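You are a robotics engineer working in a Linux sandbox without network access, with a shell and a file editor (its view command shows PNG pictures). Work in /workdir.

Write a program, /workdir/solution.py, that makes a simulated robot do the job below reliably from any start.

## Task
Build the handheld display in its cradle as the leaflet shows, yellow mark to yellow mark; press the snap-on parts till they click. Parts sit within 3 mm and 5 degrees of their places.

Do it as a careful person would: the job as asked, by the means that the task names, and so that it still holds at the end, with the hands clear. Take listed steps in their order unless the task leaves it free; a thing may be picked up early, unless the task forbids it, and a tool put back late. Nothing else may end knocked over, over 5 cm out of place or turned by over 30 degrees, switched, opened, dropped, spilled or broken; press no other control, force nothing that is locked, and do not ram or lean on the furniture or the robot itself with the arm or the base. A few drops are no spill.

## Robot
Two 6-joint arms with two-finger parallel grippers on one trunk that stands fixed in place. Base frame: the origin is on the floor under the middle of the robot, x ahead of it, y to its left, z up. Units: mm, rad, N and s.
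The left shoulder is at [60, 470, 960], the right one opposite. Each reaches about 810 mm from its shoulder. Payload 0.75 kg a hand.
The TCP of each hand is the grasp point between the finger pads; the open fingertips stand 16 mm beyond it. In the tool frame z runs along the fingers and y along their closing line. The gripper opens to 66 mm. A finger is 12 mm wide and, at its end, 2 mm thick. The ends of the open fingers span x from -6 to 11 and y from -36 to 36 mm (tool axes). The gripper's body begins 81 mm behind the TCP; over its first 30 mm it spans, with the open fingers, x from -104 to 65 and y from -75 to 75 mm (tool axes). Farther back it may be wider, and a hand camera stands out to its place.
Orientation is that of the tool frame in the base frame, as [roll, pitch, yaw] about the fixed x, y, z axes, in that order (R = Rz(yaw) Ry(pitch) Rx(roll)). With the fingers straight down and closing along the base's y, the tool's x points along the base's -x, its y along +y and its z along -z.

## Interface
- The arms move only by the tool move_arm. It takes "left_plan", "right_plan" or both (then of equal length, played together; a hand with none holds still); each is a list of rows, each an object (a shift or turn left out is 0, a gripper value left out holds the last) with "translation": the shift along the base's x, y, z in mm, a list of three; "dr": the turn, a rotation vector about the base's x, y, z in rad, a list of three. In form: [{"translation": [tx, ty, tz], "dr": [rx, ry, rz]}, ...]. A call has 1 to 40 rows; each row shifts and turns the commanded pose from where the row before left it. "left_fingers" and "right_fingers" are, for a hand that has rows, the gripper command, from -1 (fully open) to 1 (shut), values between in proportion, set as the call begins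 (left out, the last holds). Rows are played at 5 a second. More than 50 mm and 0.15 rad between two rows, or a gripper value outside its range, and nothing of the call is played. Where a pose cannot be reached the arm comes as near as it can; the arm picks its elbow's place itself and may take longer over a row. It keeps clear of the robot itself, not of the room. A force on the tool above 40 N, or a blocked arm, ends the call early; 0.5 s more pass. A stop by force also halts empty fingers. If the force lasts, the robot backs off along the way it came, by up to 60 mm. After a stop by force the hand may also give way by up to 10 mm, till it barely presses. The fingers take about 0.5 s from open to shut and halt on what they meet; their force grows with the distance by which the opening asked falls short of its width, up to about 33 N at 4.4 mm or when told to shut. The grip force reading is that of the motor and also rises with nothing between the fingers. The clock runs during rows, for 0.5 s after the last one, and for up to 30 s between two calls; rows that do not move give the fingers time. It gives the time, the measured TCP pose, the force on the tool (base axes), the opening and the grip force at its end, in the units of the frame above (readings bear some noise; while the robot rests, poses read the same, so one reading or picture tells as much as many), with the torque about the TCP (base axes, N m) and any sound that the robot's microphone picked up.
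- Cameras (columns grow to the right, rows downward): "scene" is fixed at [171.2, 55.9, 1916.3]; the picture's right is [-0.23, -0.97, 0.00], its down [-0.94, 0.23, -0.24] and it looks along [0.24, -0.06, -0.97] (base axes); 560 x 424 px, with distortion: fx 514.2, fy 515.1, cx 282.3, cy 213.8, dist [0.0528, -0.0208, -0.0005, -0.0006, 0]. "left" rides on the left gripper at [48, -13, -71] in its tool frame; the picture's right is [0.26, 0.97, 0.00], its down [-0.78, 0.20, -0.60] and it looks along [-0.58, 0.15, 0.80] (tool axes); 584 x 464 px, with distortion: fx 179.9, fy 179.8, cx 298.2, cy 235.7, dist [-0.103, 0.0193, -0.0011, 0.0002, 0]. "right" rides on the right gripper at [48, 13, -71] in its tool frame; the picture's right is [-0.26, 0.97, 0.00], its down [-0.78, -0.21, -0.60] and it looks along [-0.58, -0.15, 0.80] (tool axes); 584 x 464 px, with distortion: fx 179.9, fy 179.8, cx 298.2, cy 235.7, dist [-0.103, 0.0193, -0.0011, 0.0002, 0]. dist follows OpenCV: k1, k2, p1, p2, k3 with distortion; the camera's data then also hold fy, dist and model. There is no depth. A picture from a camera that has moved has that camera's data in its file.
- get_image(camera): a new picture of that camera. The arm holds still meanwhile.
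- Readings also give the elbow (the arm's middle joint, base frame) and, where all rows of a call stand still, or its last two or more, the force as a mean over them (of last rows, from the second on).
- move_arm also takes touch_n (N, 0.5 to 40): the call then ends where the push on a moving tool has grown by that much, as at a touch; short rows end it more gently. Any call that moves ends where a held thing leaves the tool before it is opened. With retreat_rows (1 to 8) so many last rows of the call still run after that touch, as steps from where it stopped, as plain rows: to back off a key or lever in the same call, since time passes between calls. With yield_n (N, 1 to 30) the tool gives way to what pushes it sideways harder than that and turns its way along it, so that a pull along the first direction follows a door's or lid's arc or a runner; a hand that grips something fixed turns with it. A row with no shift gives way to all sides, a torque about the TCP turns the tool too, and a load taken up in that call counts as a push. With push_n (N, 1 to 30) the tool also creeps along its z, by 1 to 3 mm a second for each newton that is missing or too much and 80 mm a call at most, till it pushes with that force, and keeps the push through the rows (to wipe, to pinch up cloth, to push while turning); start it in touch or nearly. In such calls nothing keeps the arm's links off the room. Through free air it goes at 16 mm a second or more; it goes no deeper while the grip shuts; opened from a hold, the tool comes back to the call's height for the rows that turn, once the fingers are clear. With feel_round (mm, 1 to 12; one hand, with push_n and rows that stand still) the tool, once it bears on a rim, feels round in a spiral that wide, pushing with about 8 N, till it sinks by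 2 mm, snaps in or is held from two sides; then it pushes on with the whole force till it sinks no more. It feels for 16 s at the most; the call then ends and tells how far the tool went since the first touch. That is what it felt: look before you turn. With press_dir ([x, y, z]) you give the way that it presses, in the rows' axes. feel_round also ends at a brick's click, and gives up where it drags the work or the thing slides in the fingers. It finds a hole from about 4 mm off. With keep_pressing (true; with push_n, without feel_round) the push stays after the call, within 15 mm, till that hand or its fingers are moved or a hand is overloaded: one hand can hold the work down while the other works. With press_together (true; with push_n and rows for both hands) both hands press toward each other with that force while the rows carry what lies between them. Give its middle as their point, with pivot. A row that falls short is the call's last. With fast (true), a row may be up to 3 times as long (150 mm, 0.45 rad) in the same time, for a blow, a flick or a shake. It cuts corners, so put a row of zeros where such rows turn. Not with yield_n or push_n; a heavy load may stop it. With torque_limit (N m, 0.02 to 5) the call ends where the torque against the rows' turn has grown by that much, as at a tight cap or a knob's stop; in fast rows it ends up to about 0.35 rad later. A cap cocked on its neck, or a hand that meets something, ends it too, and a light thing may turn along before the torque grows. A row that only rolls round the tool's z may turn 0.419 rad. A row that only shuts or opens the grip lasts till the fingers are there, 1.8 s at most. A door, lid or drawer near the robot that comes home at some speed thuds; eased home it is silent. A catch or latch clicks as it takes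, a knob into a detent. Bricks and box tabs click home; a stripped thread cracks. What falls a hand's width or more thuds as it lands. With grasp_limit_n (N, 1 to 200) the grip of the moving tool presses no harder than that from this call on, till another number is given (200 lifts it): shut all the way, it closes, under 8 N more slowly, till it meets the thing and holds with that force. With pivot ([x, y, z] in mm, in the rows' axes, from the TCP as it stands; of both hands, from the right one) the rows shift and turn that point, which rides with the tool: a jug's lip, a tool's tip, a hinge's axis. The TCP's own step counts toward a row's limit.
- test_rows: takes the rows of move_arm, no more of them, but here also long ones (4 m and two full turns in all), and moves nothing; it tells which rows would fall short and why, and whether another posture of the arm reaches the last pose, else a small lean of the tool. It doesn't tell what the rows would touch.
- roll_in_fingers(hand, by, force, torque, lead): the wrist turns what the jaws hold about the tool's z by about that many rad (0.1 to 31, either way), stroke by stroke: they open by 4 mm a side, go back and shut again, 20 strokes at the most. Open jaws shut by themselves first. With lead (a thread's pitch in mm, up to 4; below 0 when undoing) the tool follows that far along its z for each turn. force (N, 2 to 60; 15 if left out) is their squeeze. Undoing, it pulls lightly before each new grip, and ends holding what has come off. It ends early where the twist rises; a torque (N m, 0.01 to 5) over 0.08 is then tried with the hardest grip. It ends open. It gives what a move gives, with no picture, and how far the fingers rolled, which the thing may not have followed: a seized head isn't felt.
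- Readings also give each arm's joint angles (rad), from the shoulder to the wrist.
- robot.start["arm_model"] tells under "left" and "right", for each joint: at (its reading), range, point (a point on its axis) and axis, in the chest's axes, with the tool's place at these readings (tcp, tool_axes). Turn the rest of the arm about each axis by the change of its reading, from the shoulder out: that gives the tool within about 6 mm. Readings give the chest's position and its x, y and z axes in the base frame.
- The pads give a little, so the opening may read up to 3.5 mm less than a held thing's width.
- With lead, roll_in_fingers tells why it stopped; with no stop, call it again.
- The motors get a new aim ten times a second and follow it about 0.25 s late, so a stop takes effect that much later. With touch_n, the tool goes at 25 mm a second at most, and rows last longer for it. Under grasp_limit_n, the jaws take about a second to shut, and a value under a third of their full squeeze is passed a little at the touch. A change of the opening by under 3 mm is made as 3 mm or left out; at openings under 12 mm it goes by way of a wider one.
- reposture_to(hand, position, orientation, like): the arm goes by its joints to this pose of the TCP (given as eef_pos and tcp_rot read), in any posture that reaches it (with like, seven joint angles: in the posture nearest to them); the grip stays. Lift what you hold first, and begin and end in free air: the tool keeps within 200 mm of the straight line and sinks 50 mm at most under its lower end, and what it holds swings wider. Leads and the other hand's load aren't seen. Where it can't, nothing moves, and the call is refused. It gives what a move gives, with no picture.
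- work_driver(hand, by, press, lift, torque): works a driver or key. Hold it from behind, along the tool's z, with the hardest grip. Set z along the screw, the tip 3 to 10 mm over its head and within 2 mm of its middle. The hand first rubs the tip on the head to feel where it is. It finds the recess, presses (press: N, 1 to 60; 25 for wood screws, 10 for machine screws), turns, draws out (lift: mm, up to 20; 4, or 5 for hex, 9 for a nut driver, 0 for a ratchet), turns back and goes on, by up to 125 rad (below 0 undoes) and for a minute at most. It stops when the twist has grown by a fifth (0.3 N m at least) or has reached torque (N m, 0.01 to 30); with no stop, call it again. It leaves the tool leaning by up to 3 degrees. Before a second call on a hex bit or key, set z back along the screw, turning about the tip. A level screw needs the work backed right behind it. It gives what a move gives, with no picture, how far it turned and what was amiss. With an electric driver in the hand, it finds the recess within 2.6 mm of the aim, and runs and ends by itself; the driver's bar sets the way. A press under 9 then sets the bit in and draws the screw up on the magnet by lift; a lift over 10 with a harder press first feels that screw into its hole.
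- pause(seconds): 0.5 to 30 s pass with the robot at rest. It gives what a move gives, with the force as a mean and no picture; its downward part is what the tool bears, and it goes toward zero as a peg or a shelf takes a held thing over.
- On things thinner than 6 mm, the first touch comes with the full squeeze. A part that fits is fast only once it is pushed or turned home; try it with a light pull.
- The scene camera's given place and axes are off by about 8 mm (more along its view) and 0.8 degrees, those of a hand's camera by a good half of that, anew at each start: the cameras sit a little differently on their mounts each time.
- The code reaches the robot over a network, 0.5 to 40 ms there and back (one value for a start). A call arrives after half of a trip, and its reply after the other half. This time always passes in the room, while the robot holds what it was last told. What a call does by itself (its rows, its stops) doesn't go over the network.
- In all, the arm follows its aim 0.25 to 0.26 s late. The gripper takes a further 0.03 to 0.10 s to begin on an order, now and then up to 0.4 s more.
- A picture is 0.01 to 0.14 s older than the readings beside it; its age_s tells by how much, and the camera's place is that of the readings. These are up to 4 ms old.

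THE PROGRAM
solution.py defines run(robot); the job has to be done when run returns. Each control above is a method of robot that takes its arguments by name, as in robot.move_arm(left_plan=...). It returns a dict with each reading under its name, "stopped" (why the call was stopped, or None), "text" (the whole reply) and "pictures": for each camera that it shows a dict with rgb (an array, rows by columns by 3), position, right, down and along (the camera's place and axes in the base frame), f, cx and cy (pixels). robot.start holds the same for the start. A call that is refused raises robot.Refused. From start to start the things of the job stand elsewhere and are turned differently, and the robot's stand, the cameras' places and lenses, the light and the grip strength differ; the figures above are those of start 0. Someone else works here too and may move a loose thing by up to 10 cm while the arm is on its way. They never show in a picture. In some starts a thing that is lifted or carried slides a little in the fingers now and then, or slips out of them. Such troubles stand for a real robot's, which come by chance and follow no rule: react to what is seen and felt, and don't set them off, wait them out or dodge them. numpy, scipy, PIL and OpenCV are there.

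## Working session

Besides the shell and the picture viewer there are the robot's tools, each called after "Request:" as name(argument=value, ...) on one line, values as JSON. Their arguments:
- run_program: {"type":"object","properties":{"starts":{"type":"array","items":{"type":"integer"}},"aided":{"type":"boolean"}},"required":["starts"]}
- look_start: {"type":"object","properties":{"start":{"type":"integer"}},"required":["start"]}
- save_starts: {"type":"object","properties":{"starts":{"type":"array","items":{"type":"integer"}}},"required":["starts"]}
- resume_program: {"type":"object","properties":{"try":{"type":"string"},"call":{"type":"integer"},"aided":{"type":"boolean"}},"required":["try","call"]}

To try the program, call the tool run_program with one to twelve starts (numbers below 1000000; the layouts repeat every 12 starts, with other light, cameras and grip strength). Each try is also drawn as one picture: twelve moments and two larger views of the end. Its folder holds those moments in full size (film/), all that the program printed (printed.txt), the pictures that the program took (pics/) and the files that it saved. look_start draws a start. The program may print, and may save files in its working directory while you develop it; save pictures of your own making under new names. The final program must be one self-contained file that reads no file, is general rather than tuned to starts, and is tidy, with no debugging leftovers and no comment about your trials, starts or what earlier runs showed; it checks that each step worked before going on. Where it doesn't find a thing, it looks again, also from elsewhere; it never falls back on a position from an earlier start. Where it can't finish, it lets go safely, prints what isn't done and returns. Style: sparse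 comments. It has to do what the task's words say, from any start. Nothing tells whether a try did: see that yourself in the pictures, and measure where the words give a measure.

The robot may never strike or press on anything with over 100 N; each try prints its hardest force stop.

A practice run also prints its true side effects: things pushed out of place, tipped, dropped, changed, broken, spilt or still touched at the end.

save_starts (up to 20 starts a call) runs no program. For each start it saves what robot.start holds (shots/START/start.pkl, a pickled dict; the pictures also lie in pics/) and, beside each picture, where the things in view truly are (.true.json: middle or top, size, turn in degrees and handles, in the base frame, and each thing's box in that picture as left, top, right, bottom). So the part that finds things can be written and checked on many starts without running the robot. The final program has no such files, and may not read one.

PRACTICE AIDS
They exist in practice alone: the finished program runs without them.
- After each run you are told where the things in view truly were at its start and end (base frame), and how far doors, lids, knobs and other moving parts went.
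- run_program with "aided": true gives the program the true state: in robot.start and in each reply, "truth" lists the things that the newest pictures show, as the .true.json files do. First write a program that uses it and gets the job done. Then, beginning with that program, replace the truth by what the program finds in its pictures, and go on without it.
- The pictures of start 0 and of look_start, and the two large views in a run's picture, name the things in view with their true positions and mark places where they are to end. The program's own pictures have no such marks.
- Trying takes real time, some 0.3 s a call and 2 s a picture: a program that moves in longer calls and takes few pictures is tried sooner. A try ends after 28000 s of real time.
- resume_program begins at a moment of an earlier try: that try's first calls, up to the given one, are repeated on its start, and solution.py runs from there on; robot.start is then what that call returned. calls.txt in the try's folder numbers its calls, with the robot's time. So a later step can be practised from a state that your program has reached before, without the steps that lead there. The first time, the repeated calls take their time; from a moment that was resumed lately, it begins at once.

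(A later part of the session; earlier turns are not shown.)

View /workdir/tmp/a.png

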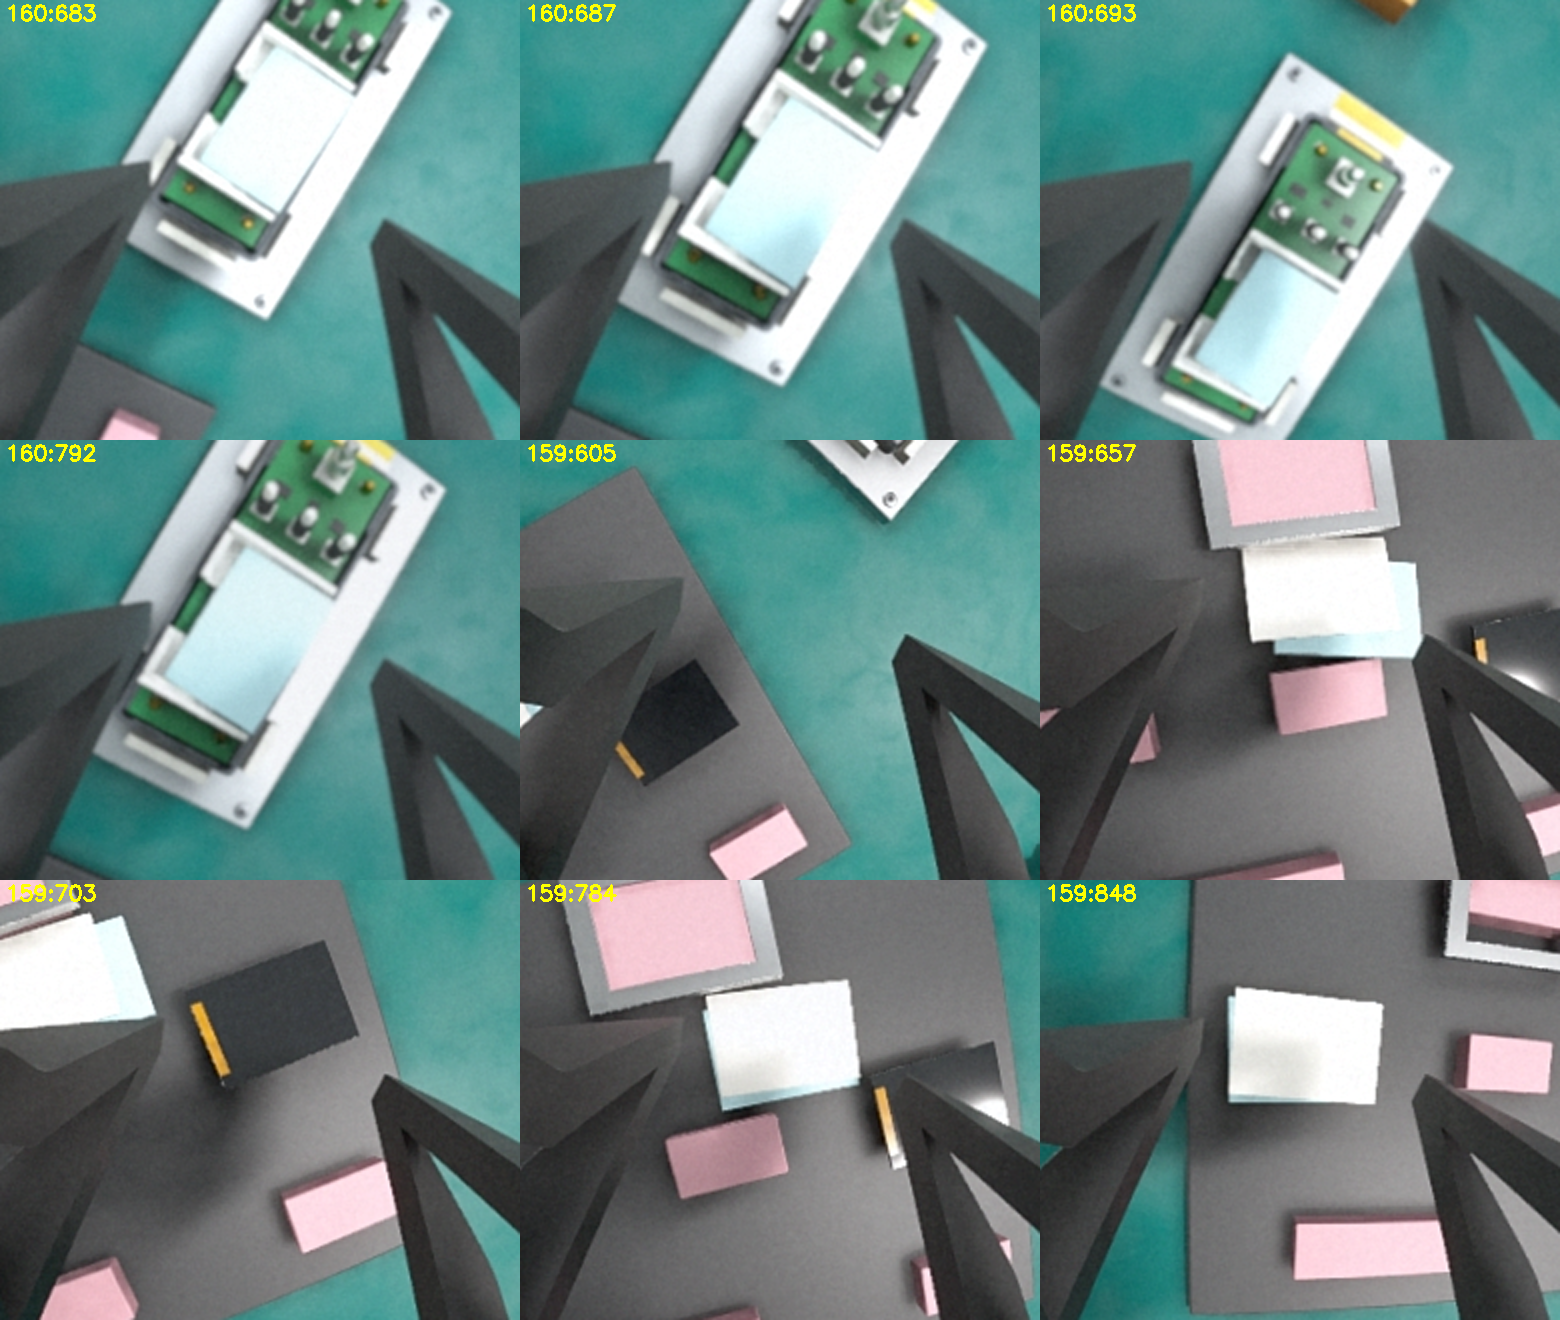

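```bash
cd /workdir && ls && wc -l src/*.py && cat mk.sh && cat src/a_head.py src/b_solids.py src/c_parts.py
```

```text
ad.py
armfit.py
calib8.py
cmp.py
devjob.py
devlog.py
devtools.py
ds.py
e1.py
e2.py
edit.py
ev.py
ev2.py
exp1.py
exp10.py
exp11.py
exp12.py
exp13.py
exp14.py
exp15.py
exp16.py
exp17.py
exp18.py
exp19.py
exp2.py
exp20.py
exp3.py
exp4.py
exp5.py
exp6.py
exp7.py
exp8.py
exp9.py
fing1.py
fing2.py
fing3.py
fits.pkl
fv.py
kin.py
lib.py
m_cover.py
m_rest.py
m_shell.py
mdl.py
mk.sh
ov.py
ov2.py
pics
plot3.py
plot5.py
pv.py
pz.py
r1.py
r2.py
r3.py
r4.py
r5.py
replay.py
rs.py
runs
shots
show.py
solution.py
src
start0
t1.py
t10.py
t11.py
t12.py
t13.py
t14.py
t15.py
t16.py
t17.py
t18.py
t19.py
t2.py
t20.py
t21.py
t22.py
t23.py
t24.py
t25.py
t26.py
t27.py
t28.py
t29.py
t3.py
t30.py
t31.py
t32.py
t33.py
t34.py
t35.py
t36.py
t37.py
t38.py
t39.py
t4.py
t40.py
t41.py
t42.py
t43.py
t44.py
t45.py
t45.sh
t46.py
t47.py
t48.py
t49.py
t5.py
t50.py
t51.py
t52.py
t53.py
t54.py
t55.py
t56.py
t57.py
t58.py
t59.py
t6.py
t60.py
t61.py
t62.py
t63.py
t64.py
t65.py
t66.py
t67.py
t68.py
t7.py
t8.py
t9.py
tmp
    95 src/a_head.py
    97 src/b_solids.py
   159 src/c_parts.py
   328 src/d_vision.py
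    37 src/e_belief.py
   290 src/f_arm.py
   123 src/g_scene.py
   848 src/h_job.py
  1977 total
#!/bin/bash
# mk.sh LAST [checkpoint] [extra.py]
cd /workdir
{ for f in src/*.py; do cat $f; echo; echo; done; cat devjob.py; echo "LAST=$1; RESUME='${2:+/workdir/runs/$2}'"; [ -n "$3" ] && cat $3; } > solution.py
python3 -B -c "import solution"
"""Assembles the handheld display in its cradle, guided by the two hand cameras."""
from collections import namedtuple
from contextlib import suppress
from copy import copy
from itertools import product

import cv2
import numpy as np
from numpy.lib.stride_tricks import sliding_window_view
from scipy.linalg import block_diag
from scipy.ndimage import gaussian_filter1d
from scipy.optimize import linprog
from scipy.spatial import ConvexHull
from scipy.spatial.transform import Rotation

cv2.setNumThreads(1)
DEG = np.pi / 180
LEVER = np.array([1, 1, 1, 150, 150, 150])


# ---------------------------------------------------------------- poses (4 x 4, mm)

def pose(p=(0, 0, 0), rot=None):
    T = np.eye(4)
    T[:3, 3] = p
    if rot is not None:
        T[:3, :3] = rot
    return T


def rotation(v):
    return cv2.Rodrigues(np.asarray(v, float))[0]


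def twist(d):
    return pose(d[:3], rotation(d[3:]))


def untwist(T):
    return np.r_[T[:3, 3], Rotation.from_matrix(T[:3, :3]).as_rotvec()]


def gap(A, B):
    """The shift and the turn from A to B, in the base's axes."""
    return np.r_[B[:3, 3] - A[:3, 3], Rotation.from_matrix(B[:3, :3] @ A[:3, :3].T).as_rotvec()]


def inv(T):
    return pose(-T[:3, :3].T @ T[:3, 3], T[:3, :3].T)


def apply(T, pts):
    return np.asarray(pts, float) @ T[:3, :3].T + T[:3, 3]


def flat(x, y, z, yaw=0.0):
    return pose((x, y, z), rotation((0, 0, yaw)))


def leaning(heading, lean):
    """Tool axes with the camera's side towards `heading` and the fingers leaning that way by `lean`."""
    return rotation((0, 0, heading)) @ rotation((0, np.pi - lean, 0)) @ rotation((0, 0, np.pi))


def yaw_of(T):
    return np.arctan2(T[1, 0] - T[0, 1], T[0, 0] + T[1, 1])


def tilt_of(T):
    return np.arccos(np.clip(T[2, 2], -1, 1))


def shifted(T, d):
    return pose(T[:3, 3] + d, T[:3, :3])


def wrap(a, period=2 * np.pi):
    return (a + period / 2) % period - period / 2


def norm(v):
    return np.linalg.norm(v, axis=-1)


def adjoint(T):
    """Carries a twist from the frame T to the frame that T is given in."""
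    R, (x, y, z) = T[:3, :3], T[:3, 3]
    return np.block([[R, np.array([[0, -z, y], [z, 0, -x], [-y, x, 0]]) @ R], [np.zeros((3, 3)), R]])


def root(covariance):
    values, vectors = np.linalg.eigh(covariance)
    return vectors * np.sqrt(np.maximum(values, 0))


# ---------------------------------------------------------------- solid models

class Solid:
    """A convex body, less the convex bodies in `cuts`. A vague one looks too different in each light to go by."""

    def __init__(self, pts, colour=None, cuts=(), edges=True, vague=False):
        self.pts, self.cuts, self.has_edges, self.vague = np.asarray(pts, float), cuts, edges and not vague, vague
        self.colour = None if colour is None else np.asarray(colour, float)
        hull = ConvexHull(self.pts)
        eq = hull.equations
        face = (np.abs((eq[:, None] - eq[None]) * [1, 1, 1, 0.02]).max(2) < 2e-3).argmax(1)
        self.planes = eq[np.unique(face)]
        self.centre = (self.pts.min(0) + self.pts.max(0)) / 2
        self.radius = norm(self.pts - self.centre).max()
        self.edges = sorted((*sorted(np.delete(tri, k)), eq[i, :3].tolist(), eq[j, :3].tolist())
                            for i, tri in enumerate(hull.simplices) for k, j in enumerate(hull.neighbors[i])
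                            if face[i] < face[j])

    def span(self, origin, rays):
        """Where each ray enters and leaves, and the faces there."""
        slope = rays @ self.planes[:, :3].T
        slope[slope == 0] = 1e-12
        t = -(self.planes[:, :3] @ origin + self.planes[:, 3]) / slope
        near, far = np.where(slope < 0, t, -np.inf), np.where(slope > 0, t, np.inf)
        i, j, k = near.argmax(1), far.argmin(1), np.arange(len(rays))
        return near[k, i], far[k, j], self.planes[i, :3], self.planes[j, :3]

    def hit(self, origin, rays):
        t, leave, normal, _ = self.span(origin, rays)
        colour = np.tile(self.colour, (len(rays), 1))
        spans = [cut.span(origin, rays) for cut in self.cuts]
        for _ in range(min(len(spans), 2)):
            for cut, (t0, t1, _, n1) in zip(self.cuts, spans):
                inside = (t0 <= t + 1e-6) & (t1 > t)
                t[inside], normal[inside] = t1[inside], -n1[inside]
                colour[inside] = self.colour if cut.colour is None else cut.colour
        return np.where((t < leave) & (t > 0), t, np.inf), normal, colour


class Shape:
    """Solids in one frame, with points along their edges. The first solid is the main one."""

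    def __init__(self, solids, step=2.5, glossy=False):
        self.solids, self.face, self.glossy, self.light, rows = solids, solids[0].pts[:, 2].max(), glossy, 1.0, []
        for body in [b for s in solids for b in (s, *s.cuts) if b.has_edges]:
            for i, j, n0, n1 in body.edges:
                a, d = body.pts[i], body.pts[j] - body.pts[i]
                count = max(1, int(norm(d) / step + 0.37))
                rows += [[*(a + d * (k + 0.5) / count), *(d / count), *n0, *n1] for k in range(count)]
        rows = np.array(rows).reshape(-1, 4, 3)
        self.pts, self.along, self.n0, self.n1 = rows.transpose(1, 0, 2)
        self.sharp = (self.n0 * self.n1).sum(1) < 0.8
        self.corners = np.vstack([s.pts for s in solids])
        self.low, self.high = self.corners.min(0), self.corners.max(0)


def loft(*layers):
    return [(x, y, z) for outline, z in layers for x, y in outline]


def rect(length, width, x=0.0, y=0.0, corner=0.0):
    a, b = length / 2, width / 2
    if not corner:
        return [(x + sx * a, y + sy * b) for sx in (-1, 1) for sy in (-1, 1)]
    return [(x + sx * (a - corner + corner * np.cos(t)), y + sy * (b - corner + corner * np.sin(t)))
            for sx in (-1, 1) for sy in (-1, 1) for t in np.linspace(0, np.pi / 2, 4)]


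def disc(diameter, x=0.0, y=0.0):
    n = 12 if diameter < 10 else 20 if diameter < 25 else 32
    r = diameter / 2 / np.cos(0.8 * np.pi / n)
    return [(x + r * np.cos(t), y + r * np.sin(t)) for t in np.arange(n) * 2 * np.pi / n]


def slab(outline, z0, z1, *looks, **options):
    return Solid(loft((outline, z0), (outline, z1)), *looks, **options)


def cast(scene, origin, rays):
    """Depth, shaded colour and index in `scene` (-1: the bench, -2: something vague) along unit rays."""
    depth = np.where(rays[:, 2] < -1e-3, (BENCH_Z - origin[2]) / np.minimum(rays[:, 2], -1e-3), 1e6)
    colour, owner = np.tile(np.array(BENCH, float), (len(rays), 1)), np.full(len(rays), -1)
    for index, (shape, T) in enumerate(scene):
        o, local = apply(inv(T), origin), rays @ T[:3, :3]
        for solid in shape.solids:
            v = solid.centre - o
            reach = v @ v - solid.radius ** 2
            near = np.flatnonzero(local @ v > np.sqrt(reach)) if reach > 0 else np.arange(len(rays))
            if len(near):
                t, normal, albedo = solid.hit(o, local[near])
                first = t < depth[near]
                k = near[first]
                depth[k], owner[k] = t[first], -2 if solid.vague else index
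                colour[k] = shape.light * albedo[first] * (0.6 + 0.4 * np.maximum(normal[first] @ T[2, :3], 0))[:, None]
    return depth, colour, owner


# ---------------------------------------------------------------- the parts (x towards the yellow end, foot at z = 0)

BENCH_Z = 740.0
BENCH, FOAM, PINK, PAINT = (45, 135, 125), (68, 68, 73), (240, 170, 190), (160, 0, 200)
WHITE, YELLOW, RED, BLACK = (245, 245, 240), (238, 212, 70), (228, 85, 82), (15, 15, 15)
SIDES = (-1, 1)
POSTS = [(60 * i, 15 * j) for i in SIDES for j in SIDES]
PEDESTALS = {"board": (90, 26, -50, -85), "frame": (50, 28, 95, -85), "light guide": (44, 26, -92, 0),
             "diffuser": (44, 26, 0, 0), "screen": (44, 26, 92, 0), "bezel": (60, 38, 0, 85)}


def guide(length, width, x, y, z0, z1, z2, vague=False):
    """A white bar with a roof."""
    ridge = rect(length, 0.2, x, y) if length > width else rect(0.2, width, x, y)
    return Solid(loft((rect(length, width, x, y), z0), (rect(length, width, x, y), z1), (ridge, z2)), WHITE, vague=vague)


def cradle_shape():
    return Shape([slab(rect(196.2, 103.3), 0, 8.5, (205, 212, 215)), slab(rect(10, 40, 91.2), 8.5, 8.7, (240, 228, 110)),
                  *(guide(7, 43.5, 79.6 * i, 0, 8.5, 13.9, 18.9, True) for i in SIDES),
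                  *(guide(27, 7, 57 * i, 33.15 * j, 8.5, 13.9, 18.9, True) for i in SIDES for j in SIDES),
                  *(slab(disc(3.6, 90.5 * i, 44.3 * j), 8.5, 8.8, (70, 72, 75)) for i in SIDES for j in SIDES)])


def shell_shape():
    grey, dark = (95, 100, 108), (60, 64, 70)
    return Shape([
        slab(rect(150, 57.7, corner=4), 0.5, 12.8, grey, [slab(rect(144.4, 52, corner=1.5), 3.7, 12.81, edges=False)]),
        slab(disc(35, 30.2), 3.7, 6.5, (125, 130, 138), [slab(disc(29.4, 30.2), 3.69, 6.51, dark)]),
        slab(rect(6.2, 24.3, 2.2), 3.7, 4.5, RED), slab(rect(3, 24, 74), 8, 14.4, YELLOW),
        *(slab(disc(4.7, *p), 3.7, 21.5, (125, 100, 25)) for p in POSTS),
        *(Solid(loft((disc(4.7, *p), 21.5), (disc(2.4, *p), 24)), (200, 160, 60)) for p in POSTS),
        *(slab(rect(1.7, 44.5, 71.5 * i), 3.7, 15.2, dark, edges=False) for i in SIDES),
        *(slab(rect(23.7, 1.7, 58 * i, 25.1 * j), 3.7, 15.2, dark, edges=False) for i in SIDES for j in SIDES)])


def board_shape():
    steel = (185, 190, 190)
    keys = [body for y in (-16, 0, 16) for body in (
        slab(rect(8, 8, 27, y), 1.6, 7.5, steel), slab(disc(6.6, 27, y), 7.5, 19.7, (45, 45, 48)),
        slab(disc(4.5, 27, y), 19.7, 24.4, WHITE))]
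    return Shape([
        slab(rect(137, 46), 0, 1.6, (58, 140, 85), [slab(disc(5.6, *p), -0.01, 1.61) for p in POSTS]),
        *(guide(2.7, 16, x, 0, 1.6, 4, 6.2) for x in (-50.3, 10.3)),
        *(guide(12, 2.7, x, 17.5 * j, 1.6, 4, 6.2) for x in (-40, 0) for j in SIDES),
        slab(rect(14, 14, -30), 1.6, 1.7, (75, 75, 80)), *keys, slab(rect(14, 12, 54), 1.6, 9.3, steel),
        slab(disc(8.5, 54), 9.3, 19.2, (110, 140, 130)), slab(disc(4.4, 54), 19.2, 28.6, (150, 160, 160))])


def frame_shape():
    notches = [slab(rect(21.4, 6.72, 0, 19.65 * j), 3.19, 12.01) for j in SIDES]
    return Shape([slab(rect(68, 46), 3.2, 12, WHITE, [slab(rect(59.2, 41.2), 5.8, 12.01, WHITE, edges=False), *notches]),
                  slab(rect(56, 31), 0, 3.2, WHITE)])


def bezel_shape():
    return Shape([slab(rect(72.4, 50.4), 4, 5, (135, 150, 155), [slab(rect(54, 35), 3.99, 5.01)]),
                  slab(rect(72.4, 50.4), 0, 4, (80, 85, 90), [slab(rect(70, 48), -0.01, 4.01)])])


def cover_shape():
    holes = [disc(11.6, 54), rect(54, 35, -20), *(disc(9.6, 27, y) for y in (-16, 0, 16))]
    return Shape([slab(rect(150, 58), 0, 22, (242, 180, 90), [
        *(slab(hole, 19.9, 22.01) for hole in holes), slab(rect(145, 53), -0.01, 20, (90, 60, 30), edges=False)])])


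def finger_shape(side):
    def across(x, z):
        return [(x, side * (-0.1 + (16 - z) * 0.0918), z), (x, side * (1.94 + (16 - z) * 0.405), z)]

    wedge = [p for x, z in ((4.3, 16), (-5.4, 16), (16.1, -40), (14, -50), (-28.2, -50)) for p in across(x, z)]
    knuckle = [(x, side * y, z) for x, z in disc(18.3, 14.6, -49.8) for y in (6.5, 24.9 - (z + 49.8) / 10)]
    heel = [(x, side * y, z) for y in (5.5, 25)
            for x, z in ((-27.5, -47), (-29.6, -54.5), (-27, -57), (-21, -58.8), (15, -58.8), (15, -47))]
    stem = [(x, side * y, z) for x in (-22, 14) for y in (6.7, 26) for z in (-55, -85)]
    return Shape([Solid(np.add(pts, (3.1, 0, 0.5)), BLACK, edges=sharp)
                  for pts, sharp in ((wedge, True), (knuckle, True), (heel, False), (stem, False))], 1.5)


def bore(colour):
    return [slab(disc(5.4), -0.01, 6, np.multiply(colour, 0.25), edges=False)]


def cap_shape(colour):
    return Shape([slab(disc(12.8), 0, 12, colour, bore(colour))], 1.5)


def rolled(shape, angle):
    """The shape as it lies after rolling about its y axis. At a right angle its foot is towards -x."""
    def moved(solid):
        return Solid(apply(T, solid.pts), solid.colour, [moved(cut) for cut in solid.cuts], solid.has_edges)

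    T = twist(np.array([0, 0, 0, 0, angle, 0]))
    corners = apply(T, shape.corners)
    T[:3, 3] = -(corners[:, 0].min() + corners[:, 0].max()) / 2, 0, -corners[:, 2].min()
    return Shape([moved(solid) for solid in shape.solids], 1.5, shape.glossy)


SHAPES = {
    "panel holder": Shape([slab(rect(284, 244), 0, 5, FOAM), *(slab(rect(*p), 5, 17, PINK) for p in PEDESTALS.values())]),
    "peg holder": Shape([slab(rect(208, 96), 0, 6, FOAM)]),
    "cradle": cradle_shape(),
    "shell": shell_shape(),
    "speaker": Shape([slab(disc(28), 0, 9.9, (190, 200, 200)), slab(disc(24.3), 9.9, 10, (72, 75, 78))]),
    "held speaker": Shape([slab(disc(25.6), 0, 10, (72, 75, 78))]),
    "battery": Shape([slab(rect(44, 33.5, -2.8), 0, 9.8, (90, 145, 230)), slab(rect(5.6, 33.5, 22), 0, 9.8, RED),
                      slab(rect(34, 4.5, -3), 9.8, 9.82, (140, 175, 235), edges=False)]),
    "spacer": Shape([slab(disc(12), 0, 13, WHITE, [slab(disc(5.5), -0.01, 13.01, (110, 110, 110))])], 1.5),
    "board": board_shape(),
    "frame": frame_shape(),
    "light guide": Shape([slab(rect(58, 40), 0, 3, (190, 230, 245))]),
    "diffuser": Shape([slab(rect(58, 40), 0, 1, WHITE)]),
    "screen": Shape([slab(rect(58, 40), 0, 2, (38, 42, 46)), slab(rect(4.2, 28.4, -26.9), 2, 2.2, (215, 160, 50))],
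                    glossy=True),
    "bezel": bezel_shape(),
    "cover": cover_shape(),
    "red cap": cap_shape(RED),
    "yellow cap": cap_shape(YELLOW),
    "green cap": cap_shape((80, 185, 110)),
    "knob": Shape([slab(disc(21.5), 0.1, 15.9, (35, 37, 42)), slab(disc(21.4), 15.9, 16, (70, 70, 75)),
                   slab(disc(21.4), 0, 0.1, (70, 70, 75), bore((40, 40, 45)), edges=False)], 1.5),
}
SMALL = ("spacer", "red cap", "yellow cap", "green cap", "knob")
TIPPED = {"tipped " + kind: rolled(SHAPES[kind], np.pi / 2) for kind in (*SMALL, "speaker")}
TWO_FACED = (*SMALL[1:], "battery")
FLIPPED = {"flipped " + kind: rolled(SHAPES[kind], np.pi) for kind in (*TWO_FACED, "speaker", "screen", "board")}
SHAPES.update(TIPPED | FLIPPED)
FINGERS = [finger_shape(side) for side in SIDES]


def floor(colour):
    return [(Shape([slab(rect(300, 300), -1, 0, colour, edges=False)]), np.eye(4))]


SHADOW = (Shape([slab(rect(2000, 2000), -1, 0.05, np.multiply(BENCH, 0.65), edges=False)]), flat(0, 0, BENCH_Z))


def rest(kind=None):
    """What lies right under a part that waits on a foam holder."""
    depth = 8 if kind == "bezel" else 12 if kind else 0
    solids = [slab(rect(190, 120) if kind else rect(60, 60), -depth - 5, -depth, FOAM, edges=False)]
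    if kind:
        solids.append(slab(rect(*PEDESTALS[kind][:2]), -depth, 12 - depth, PINK))
    return [(Shape([solid]), np.eye(4)) for solid in solids]


# where on the two holders the parts wait
HOLDERS = {"panel holder": {kind: pedestal[2:] for kind, pedestal in PEDESTALS.items()},
           "peg holder": {"red cap": (-78, 25), "yellow cap": (-26, 25), "green cap": (26, 25), "knob": (78, 25)}}

# for each part: the height of its foot while it waits, what it waits on, and the turn after which it looks alike
WAITING = {
    **{kind: (740, [], 2 * np.pi) for kind in (*HOLDERS, "cradle", "shell", "cover", "battery")}, "speaker": (740, [], 0),
    **{kind: (757, rest(kind), 2 * np.pi) for kind in ("board", "screen")}, "bezel": (753, rest("bezel"), np.pi),
    **{kind: (757, rest(kind), np.pi) for kind in ("frame", "light guide", "diffuser")},
    **{kind: (746, rest(), 0) for kind in SMALL}, **{kind: (740, [], np.pi) for kind in TIPPED}}
WAITING.update({kind: (740, [], WAITING[kind.removeprefix("flipped ")][2]) for kind in FLIPPED})
```

```bash
cd /workdir && cat src/d_vision.py src/e_belief.py
```

```text
# ---------------------------------------------------------------- fitting models to pictures

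class View:
    """A picture, its lens and the best known pose of its camera."""
    lenses = {}

    def __init__(self, picture):
        self.rgb = np.asarray(picture["rgb"], np.float32)
        self.f = np.array([picture["f"], picture.get("fy", picture["f"])])
        self.c = np.array([picture["cx"], picture["cy"]])
        self.dist = np.array(picture.get("dist", [0] * 5), float)
        self.size = np.array(self.rgb.shape[1::-1])
        axes = np.array([picture["right"], picture["down"], picture["along"]], float).T
        self.T = pose(picture["position"], Rotation.from_matrix(axes).as_matrix())
        self.blurred = {}

    def pixels(self, q):
        z = np.maximum(q[..., 2], 0.2 * norm(q[..., :2]) + 1e-6)
        x, y = q[..., 0] / z, q[..., 1] / z
        k1, k2, p1, p2, k3 = self.dist
        r = x * x + y * y
        gain = 1 + r * (k1 + r * (k2 + r * k3))
        return np.stack([x * gain + 2 * p1 * x * y + p2 * (r + 2 * x * x),
                         y * gain + 2 * p2 * x * y + p1 * (r + 2 * y * y)], -1) * self.f + self.c

    def project(self, pts):
        return self.pixels(apply(inv(self.T), pts))

    def rays(self, uv):
        key = (*self.f, *self.c, *self.dist)
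        if key not in self.lenses:
            grid = np.stack(np.meshgrid(*map(np.arange, self.size)), -1).reshape(-1, 1, 2).astype(np.float32)
            K = np.array([[self.f[0], 0, self.c[0]], [0, self.f[1], self.c[1]], [0, 0, 1]])
            xy = cv2.undistortPointsIter(grid, K, self.dist, None, None, (cv2.TERM_CRITERIA_COUNT, 30, 0))
            self.lenses[key] = xy.reshape(*self.size[::-1], 2)
        xy = lookup(self.lenses[key], uv).astype(float)
        d = np.concatenate([xy, np.ones_like(xy[..., :1])], -1) @ self.T[:3, :3].T
        return d / norm(d)[..., None]

    def shows(self, uv, margin=3):
        """The gripper's body may fill the lowest fifth of a picture."""
        return ((uv > margin) & (uv < self.size * [1, 0.8] - 1 - margin)).all(-1)

    def image(self, scale):
        if scale not in self.blurred:
            self.blurred[scale] = cv2.GaussianBlur(self.rgb, (0, 0), 0.6 * scale) if scale > 1 else self.rgb
        return self.blurred[scale]


def lookup(image, uv):
    pts = np.asarray(uv, np.float32).reshape(-1, 2)
    padded = np.vstack([pts, np.zeros((1024 - len(pts) % 1024, 2), np.float32)]).reshape(-1, 1024, 2)
    out = cv2.remap(image, padded, None, cv2.INTER_LINEAR, borderMode=cv2.BORDER_REPLICATE)
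    return out.reshape(-1, *image.shape[2:])[:len(pts)].reshape(*np.shape(uv)[:-1], *image.shape[2:])


class Edges:
    """The visible edge points of the bodies in `group`, each with the colour profile expected across it."""
    TAPS = np.arange(-3.25, 3.3, 0.5)

    def __init__(self, view, group, others=(), scale=1, most=900):
        self.view, self.scale, eye = view, scale, view.T[:3, 3]
        parts = []
        for index, (shape, T) in enumerate(group):
            sight = shape.pts - apply(inv(T), eye)
            k = np.flatnonzero(shape.sharp | ((shape.n0 * sight).sum(1) * (shape.n1 * sight).sum(1) < 0))
            parts.append(np.c_[apply(T, shape.pts[k]), shape.along[k] @ T[:3, :3].T, np.full(len(k), index), k])
        parts = np.vstack(parts)
        parts = parts[view.shows(view.project(parts[:, :3]), 4 * scale)]
        scene = [*group, *others]
        sight = parts[:, :3] - eye
        parts = parts[cast(scene, eye, sight / norm(sight)[:, None])[0] > norm(sight) - 0.7]
        uv = view.project(parts[:, :3])
        tangent = (view.project(parts[:, :3] + 0.01 * parts[:, 3:6]) - uv) * 100
        length = norm(tangent) + 1e-6
        spacing = max(2.0 * scale, length.sum() / most)
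        keep = np.diff(np.cumsum(np.minimum(length / spacing, 1)) // 1, prepend=0) > 0
        parts, uv, tangent = parts[keep], uv[keep], (tangent / length[:, None])[keep]
        normal = tangent[:, ::-1] * [1, -1]

        taps = uv[:, None] + normal[:, None] * self.TAPS[:, None] * scale
        depth, colour, owner = cast(scene, eye, view.rays(taps).reshape(-1, 3))
        depth, owner = depth.reshape(-1, 14), owner.reshape(-1, 14)
        far = norm(parts[:, :3] - eye)[:, None]
        own = ((owner == parts[:, 6:7]) & (np.abs(depth - far) < 0.03 * scale * far))[:, 6:8].any(1)
        covered = ((owner >= len(group)) & (depth < far - 1) | (owner == -2)).any(1) | ~view.shows(taps, 0).all(1)
        colour = colour.reshape(-1, 14, 3)
        step = norm(colour[:, 7] - colour[:, 6])
        slope = gaussian_filter1d(np.diff(colour, axis=1), 1.7, axis=1, mode="constant")
        k = own & ~covered & (step > 8)
        self.pts, self.source = parts[k, :3], parts[k, 6:].astype(int)
        self.uv, self.normal, self.tangent, self.slope = uv[k], normal[k], tangent[k], slope[k]
        self.contrast = np.sqrt((self.slope ** 2).sum((1, 2)))
        self.weight = self.contrast / (self.contrast + 25)

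    def response(self, reach):
        """How well each profile matches the picture at shifts of half a scaled pixel, within +-reach steps."""
        along = np.arange(-reach - 6.5, reach + 7) * 0.5 * self.scale
        line = self.uv[:, None] + self.normal[:, None] * along[:, None]
        image = self.view.image(self.scale)
        seen = sum(lookup(image, line + self.tangent[:, None] * k * self.scale) for k in (-0.8, 0, 0.8)) / 3
        seen = sliding_window_view(np.diff(seen, axis=1), 13, axis=1)
        window = np.exp(-0.5 * (np.arange(-6, 7) / 4.0) ** 2).astype(np.float32)
        match = np.einsum("nscw,nwc->ns", seen, (self.slope * window[:, None]).astype(np.float32))
        energy = np.einsum("nscw,w->ns", seen * seen, window)
        expected = np.sqrt(np.einsum("nwc,w->n", self.slope ** 2, window))[:, None]
        match = match / expected / np.sqrt(energy + 4 + (0.2 * expected) ** 2)
        return np.where(self.view.shows(line[:, 6:-7], 0), match, 0)

    def bleed(self):
        """Which way, and how much, each edge is pushed by a bright side that is overexposed."""
        behind, ahead = (lookup(self.view.rgb, self.uv + side * 2.5 * self.normal).mean(1) for side in SIDES)
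        return np.clip((behind - ahead) / 60, -1, 1) * np.clip((np.maximum(behind, ahead) - 225) / 25, 0.25, 1)

    def jacobian(self, frame):
        """Pixels across each edge for a small twist of the group in `frame`."""
        local = apply(inv(frame), self.pts)
        steps = np.diag([0.01] * 3 + [1e-4] * 3)
        return np.stack([((self.view.project(apply(frame @ twist(d), local)) - self.uv) * self.normal).sum(1) / d.sum()
                         for d in steps], 1)


def peaks(table, centre, width):
    """Per row: place (in steps from the middle) and height of the best peak near `centre`."""
    reach = table.shape[1] // 2
    steps = np.arange(-reach, reach + 1)
    is_peak = np.zeros(table.shape, bool)
    is_peak[:, 1:-1] = (table[:, 1:-1] >= table[:, :-2]) & (table[:, 1:-1] > table[:, 2:])
    best = np.where(is_peak, table * np.exp(-0.5 * ((steps - centre[:, None]) / width) ** 2), 0).argmax(1)
    best, rows = np.clip(best, 1, 2 * reach - 1), np.arange(len(table))
    a, b, c = table[rows, best - 1], table[rows, best], table[rows, best + 1]
    return (best - reach + np.clip(0.5 * (a - c) / np.minimum(a - 2 * b + c, -1e-6), -1, 1),
            np.where(is_peak[rows, best], np.maximum(b, 0), 0))


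def search(table, J, weight, spread):
    """The twist within the prior `spread` that puts most edges on a response."""
    reach, rows, rng = table.shape[1] // 2, np.arange(len(table)), np.random.default_rng(0)
    gain = np.pad(np.maximum(table, 0) ** 2 * weight[:, None], ((0, 0), (1, 1))) / weight.sum()
    gain, J = gaussian_filter1d(gain, 1.0, axis=1), (J @ spread).astype(np.float32)
    best = np.zeros((1, 6))
    for width in (1.1, 0.45, 0.2, 0.08):
        trial = np.vstack([best, best[rng.integers(len(best), size=1200)] + width * rng.standard_normal((1200, 6))])
        index = np.clip(np.rint(trial.astype(np.float32) @ J.T).astype(int) + reach + 1, 0, 2 * reach + 2)
        best = trial[np.argsort(0.004 * (trial ** 2).sum(1) - gain[rows, index].sum(1))[:12]]
    return spread @ best[0]


BLEED = 0.8


class Fit:
    """Moves `group` as one body till its edges lie on the picture's.

    `doubt` is the covariance of a twist in `frame` beforehand. The picture alone says: info @ twist = pull.
    """

    def __init__(self, view, group, frame, doubt, others=()):
        doubt = doubt + np.diag([1e-4] * 3 + [1e-8] * 3)
        prior, spread = np.linalg.inv(doubt), root(doubt)
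        self.frame, self.score, self.count = frame, 0.0, 0
        play = norm(spread[:3]).max() * view.f[0] / norm(frame[:3, 3] - view.T[:3, 3])
        size = np.ptp(view.project(np.vstack([apply(T, s.corners) for s, T in group])), axis=0).min()
        scales = (4, 2, 1, 1) if play > 6 and size > 60 else (2, 1, 1) if play > 1.5 and size > 25 else (1, 1)
        for stage, scale in enumerate(scales):
            move = self.frame @ inv(frame)
            edges = Edges(view, [(s, move @ T) for s, T in group], others, scale, 350 if scale > 1 else 800)
            self.count = len(edges.pts)
            if self.count < 5:
                self.score = 0.0
                break
            J = edges.jacobian(self.frame) * 2 / scale
            reach = int(np.clip(2.6 * norm(J @ spread).max(), 8, 40)) if stage == 0 else 8
            table = edges.response(reach)
            if group[0][0].glossy:
                table = np.maximum(table, -0.75 * table)
            d = np.r_[search(table, J, edges.weight, spread) if stage == 0 else np.zeros(6), BLEED]
            J, belief = np.c_[J, edges.bleed() / scale], block_diag(prior, BLEED ** -2)
            expected = np.r_[-untwist(inv(frame) @ self.frame), BLEED]
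            for width in (3.0, 2.5, 2.0, 1.5, 1.5):
                at, height = peaks(table, J @ d, 1.5 * width)
                w = edges.weight * height ** 2 / (1 + ((at - J @ d) / width) ** 2) ** 2 * min(1.0, 60 / self.count)
                info = (J.T * w) @ J
                d = np.linalg.solve(info + belief, (J.T * w) @ at + belief @ expected)
            self.frame = self.frame @ twist(d[:6])
            self.info = info[:6, :6] - np.outer(info[6, :6], info[6, :6]) / (info[6, 6] + belief[6, 6])
            self.pull = (self.info + prior) @ untwist(inv(frame) @ self.frame)
            self.edges, self.miss, self.bled = edges, (at - J @ d) * scale / 2, d[6]
            self.agree = height * np.exp(-0.5 * (self.miss / (0.9 * scale)) ** 2)
            self.score = float(self.agree @ edges.weight / edges.weight.sum())


def tint(rgb):
    rgb = np.asarray(rgb, float) + 15
    return rgb / rgb.sum(-1, keepdims=True) - 1 / 3


def colours(view, shape, T, others):
    """Seen and expected colours at points on a body, and which points lie on it and which beside it."""
    uv = view.project(apply(T, shape.corners))
    low, high = uv.min(0), uv.max(0)
    uv = np.stack(np.meshgrid(*np.linspace(low - 4, high + 4, 40).T), -1).reshape(-1, 2)
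    uv = uv[view.shows(uv)]
    _, expected, owner = cast([(shape, T), *others], view.T[:3, 3], view.rays(uv))
    return lookup(view.rgb, uv), expected, owner == 0, (owner != 0) & (expected.max(1) > 20)


def shaded(view, shape, T, others):
    """The shape as dim as it looks in the shadow of the fingers."""
    seen, expected, on, _ = colours(view, shape, T, others)
    shape = copy(shape)
    if on.sum() > 60:
        shape.light = np.clip(np.median(seen[on].sum(1) / expected[on].sum(1)), 0.2, 1)
    return shape


def unlike(seen, expected):
    """How far seen colours are from expected ones, with little regard to light and saturation."""
    light = np.log((seen.sum(-1) + 60) / (expected.sum(-1) + 60))
    seen, expected = tint(seen), tint(expected)
    strength = np.clip((seen * expected).sum(-1) / (norm(expected) ** 2 + 1e-6), 0.55, 1.4)
    return (norm(seen - strength[..., None] * expected) / 0.07) ** 2 + (light / 0.9) ** 2


def likeness(view, shape, T, others):
    seen, expected, on, beside = colours(view, shape, T, others)
    if on.sum() < 60:
        return 0.0
    match = np.exp(-unlike(seen, expected))
    _, hue, share = np.unique(np.rint(tint(expected[on]) * 7) @ (1, 10, 100), return_inverse=True, return_counts=True)
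    return np.average(match[on], weights=share[hue] ** -0.6) * (0.5 + 0.5 * match[beside].sum() / max(beside.sum(), 1))


def unexplained(view, shape, scene):
    """The view, painted over wherever the scene accounts for its colours as well as the shape would."""
    uv = np.stack(np.meshgrid(*(np.arange(0.5, size, 2) for size in view.size)), -1)
    expected = cast(scene, view.T[:3, 3], view.rays(uv).reshape(-1, 3))[1].reshape(*uv.shape[:2], 3)
    seen, known = lookup(view.rgb, uv), view.shows(uv) & (expected.max(2) > 20)
    seen = seen * np.median((expected.sum(2) / (seen.sum(2) + 1))[known])
    own = np.min([unlike(seen, solid.colour) for solid in shape.solids[:2]], 0)
    novel = np.clip(4 * (np.minimum(unlike(seen, expected), 1.5) - own), 0, 1) * known
    novel = cv2.resize(cv2.medianBlur(novel.astype(np.float32), 3), view.size)[..., None]
    painted = copy(view)
    painted.rgb, painted.blurred = (novel * view.rgb + (1 - novel) * PAINT).astype(np.float32), {}
    return painted


def standing_out(view, painted, shape, T, others):
    """How much more of a body is left unpainted than of its surroundings."""
    seen, _, on, beside = colours(view, shape, T, others)
    left = norm(colours(painted, shape, T, others)[0] - PAINT) / (norm(seen - PAINT) + 1)
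    return left[on].sum() / (on.sum() + 1) - 1.5 * left[beside].sum() / (beside.sum() + 1)


def mismatch(view, corners, scenes, inside=False):
    """How far the picture is from each scene's colours round `corners`, or just inside the scenes' first bodies."""
    uv = view.project(corners)
    uv = np.stack(np.meshgrid(*np.linspace(uv.min(0) - 4, uv.max(0) + 4, 60).T), -1).reshape(-1, 2)
    drawn, on = [cast(scene, view.T[:3, 3], view.rays(uv)) for scene in scenes], view.shows(uv)
    if inside:
        on &= np.all([owner == 0 for _, _, owner in drawn], 0)
        on = cv2.erode(on.reshape(60, 60).astype(np.uint8), np.ones((5, 5))).ravel() > 0
    seen, misses = lookup(view.rgb, uv)[on], []
    for _, expected, _ in drawn:
        expected = cv2.GaussianBlur(expected.reshape(60, 60, 3), (0, 0), 1.0).reshape(-1, 3)[on]
        gain = np.clip((seen * expected).sum(0) / ((expected ** 2).sum(0) + 1), 0.5, 2.2)
        misses.append(np.abs(seen - gain * expected).sum() / (on.sum() + 1))
    return np.array(misses) + 1


def slopes(image):
    """Colour gradients along x and y, of unit length where they are strong."""
    image = cv2.GaussianBlur(np.asarray(image, np.float32), (0, 0), 1.0)
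    gx, gy = cv2.Sobel(image, -1, 1, 0, scale=1 / 8), cv2.Sobel(image, -1, 0, 1, scale=1 / 8)
    size = np.sqrt((gx * gx + gy * gy).sum(2, keepdims=True) + 12)
    return gx / size, gy / size


def sketch(bodies, eye, centre, cells):
    """The colours that `eye` would see through a level grid round `centre`."""
    rays = np.stack([*np.meshgrid(cells, cells), np.zeros((len(cells),) * 2)], -1).reshape(-1, 3) + centre - eye
    return cast(bodies, eye, rays / norm(rays)[:, None])[1].reshape(len(cells), -1, 3).astype(np.float32)


def sightings(view, shape, foot, ground, period, count):
    """The flat poses at which the body best matches the picture, laid out on the plane of the body's top."""
    radius, eye, top = norm(shape.corners[:, :2]).max(), view.T[:3, 3], foot + shape.face
    step = float(np.clip(radius / 14, 1.3, 4))
    half, reach = int(radius / step) + (4 if period else 9), 1.1 * (eye[2] - top) + radius
    cells, span = np.arange(-half, half + 1) * step, np.arange(-reach - 8 * step, reach + 8 * step, step)
    pts = np.stack([*np.meshgrid(eye[0] + span, eye[1] + span), np.full((len(span),) * 2, top)], -1)
    uv, mask = view.project(pts), np.ones(view.rgb.shape[:2], np.float32)
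    for solid, U in ((solid, U) for s, U in view.fingers for solid in s.solids):
        cv2.fillConvexPoly(mask, cv2.convexHull(view.project(apply(U, solid.pts)).astype(np.int32)), 0)
    clear = (view.shows(uv) * lookup(cv2.erode(mask, np.ones((9, 9))), uv))[..., None]
    seen = [g * clear for g in slopes(lookup(view.image(2 if step > 2 else 1), uv))]
    pts = pts[half:-half, half:-half]
    best, turn = np.zeros(pts.shape[:2], np.float32), np.zeros(pts.shape[:2])

    def match(plan, rows, columns):
        model = slopes(plan)
        window = np.s_[rows[0]:rows[-1] + len(cells), columns[0]:columns[-1] + len(cells)]
        return (sum(cv2.matchTemplate(a[window], b, cv2.TM_CCORR) for a, b in zip(seen, model))
                / (np.square(model).sum() + 10))

    def bodies(x, y):
        return [(shape, flat(x, y, foot)), *((s, flat(x, y, foot) @ U) for s, U in ground)]

    everywhere = np.arange(len(pts))
    if period:
        plan = sketch(bodies(0, 0), np.array([0, 0, top + 3000]), (0, 0, top), cells)
        for yaw in np.arange(0, period, 2 * step / radius):
            M = cv2.getRotationMatrix2D((half, half), -yaw / DEG, 1)
            score = match(cv2.warpAffine(plan, M, plan.shape[:2], borderMode=cv2.BORDER_REPLICATE), *[everywhere] * 2)
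            best, turn = np.maximum(best, score), np.where(score > best, yaw, turn)
    else:
        for rows, columns in product(np.array_split(everywhere, 6), repeat=2):
            centre = pts[rows[len(rows) // 2], columns[len(columns) // 2]]
            best[np.ix_(rows, columns)] = match(sketch(bodies(*centre[:2]), eye, centre, cells), rows, columns)
    found = []
    for _ in range(count):
        row, column = np.unravel_index(best.argmax(), best.shape)
        if best[row, column] > 0.15:
            found.append(flat(*pts[row, column, :2], foot, turn[row, column]))
        cv2.circle(best, (int(column), int(row)), int(0.6 * radius / step) + 3, 0, -1)
    return found


# ---------------------------------------------------------------- what is known

class Belief:
    """One Kalman filter over the errors of both arms and of every thing's pose."""

    def __init__(self):
        self.P, self.members = np.zeros((0, 0)), []

    def join(self, member, sigmas):
        n = len(self.P)
        self.P = block_diag(self.P, np.diag(np.square(sigmas)))
        self.members.append(member)
        return slice(n, len(self.P))

    def rows(self, *blocks):
        H = np.zeros((len(blocks[0][1]), len(self.P)))
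        for slot, block in blocks:
            H[:, slot] += block
        return H

    def loosen(self, slot, sigmas):
        self.P[slot, slot] += np.diag(np.square(sigmas))

    def rewrite(self, slot, H):
        """The errors in `slot` become H times the present errors."""
        self.P[slot] = H @ self.P
        self.P[:, slot] = self.P @ H.T

    def update(self, H, miss, noise):
        gain = np.linalg.solve(H @ self.P @ H.T + noise, H @ self.P).T
        change = gain @ miss
        self.P -= gain @ H @ self.P
        self.P = (self.P + self.P.T) / 2
        for member in self.members:
            member.correct(change[member.slot])
```

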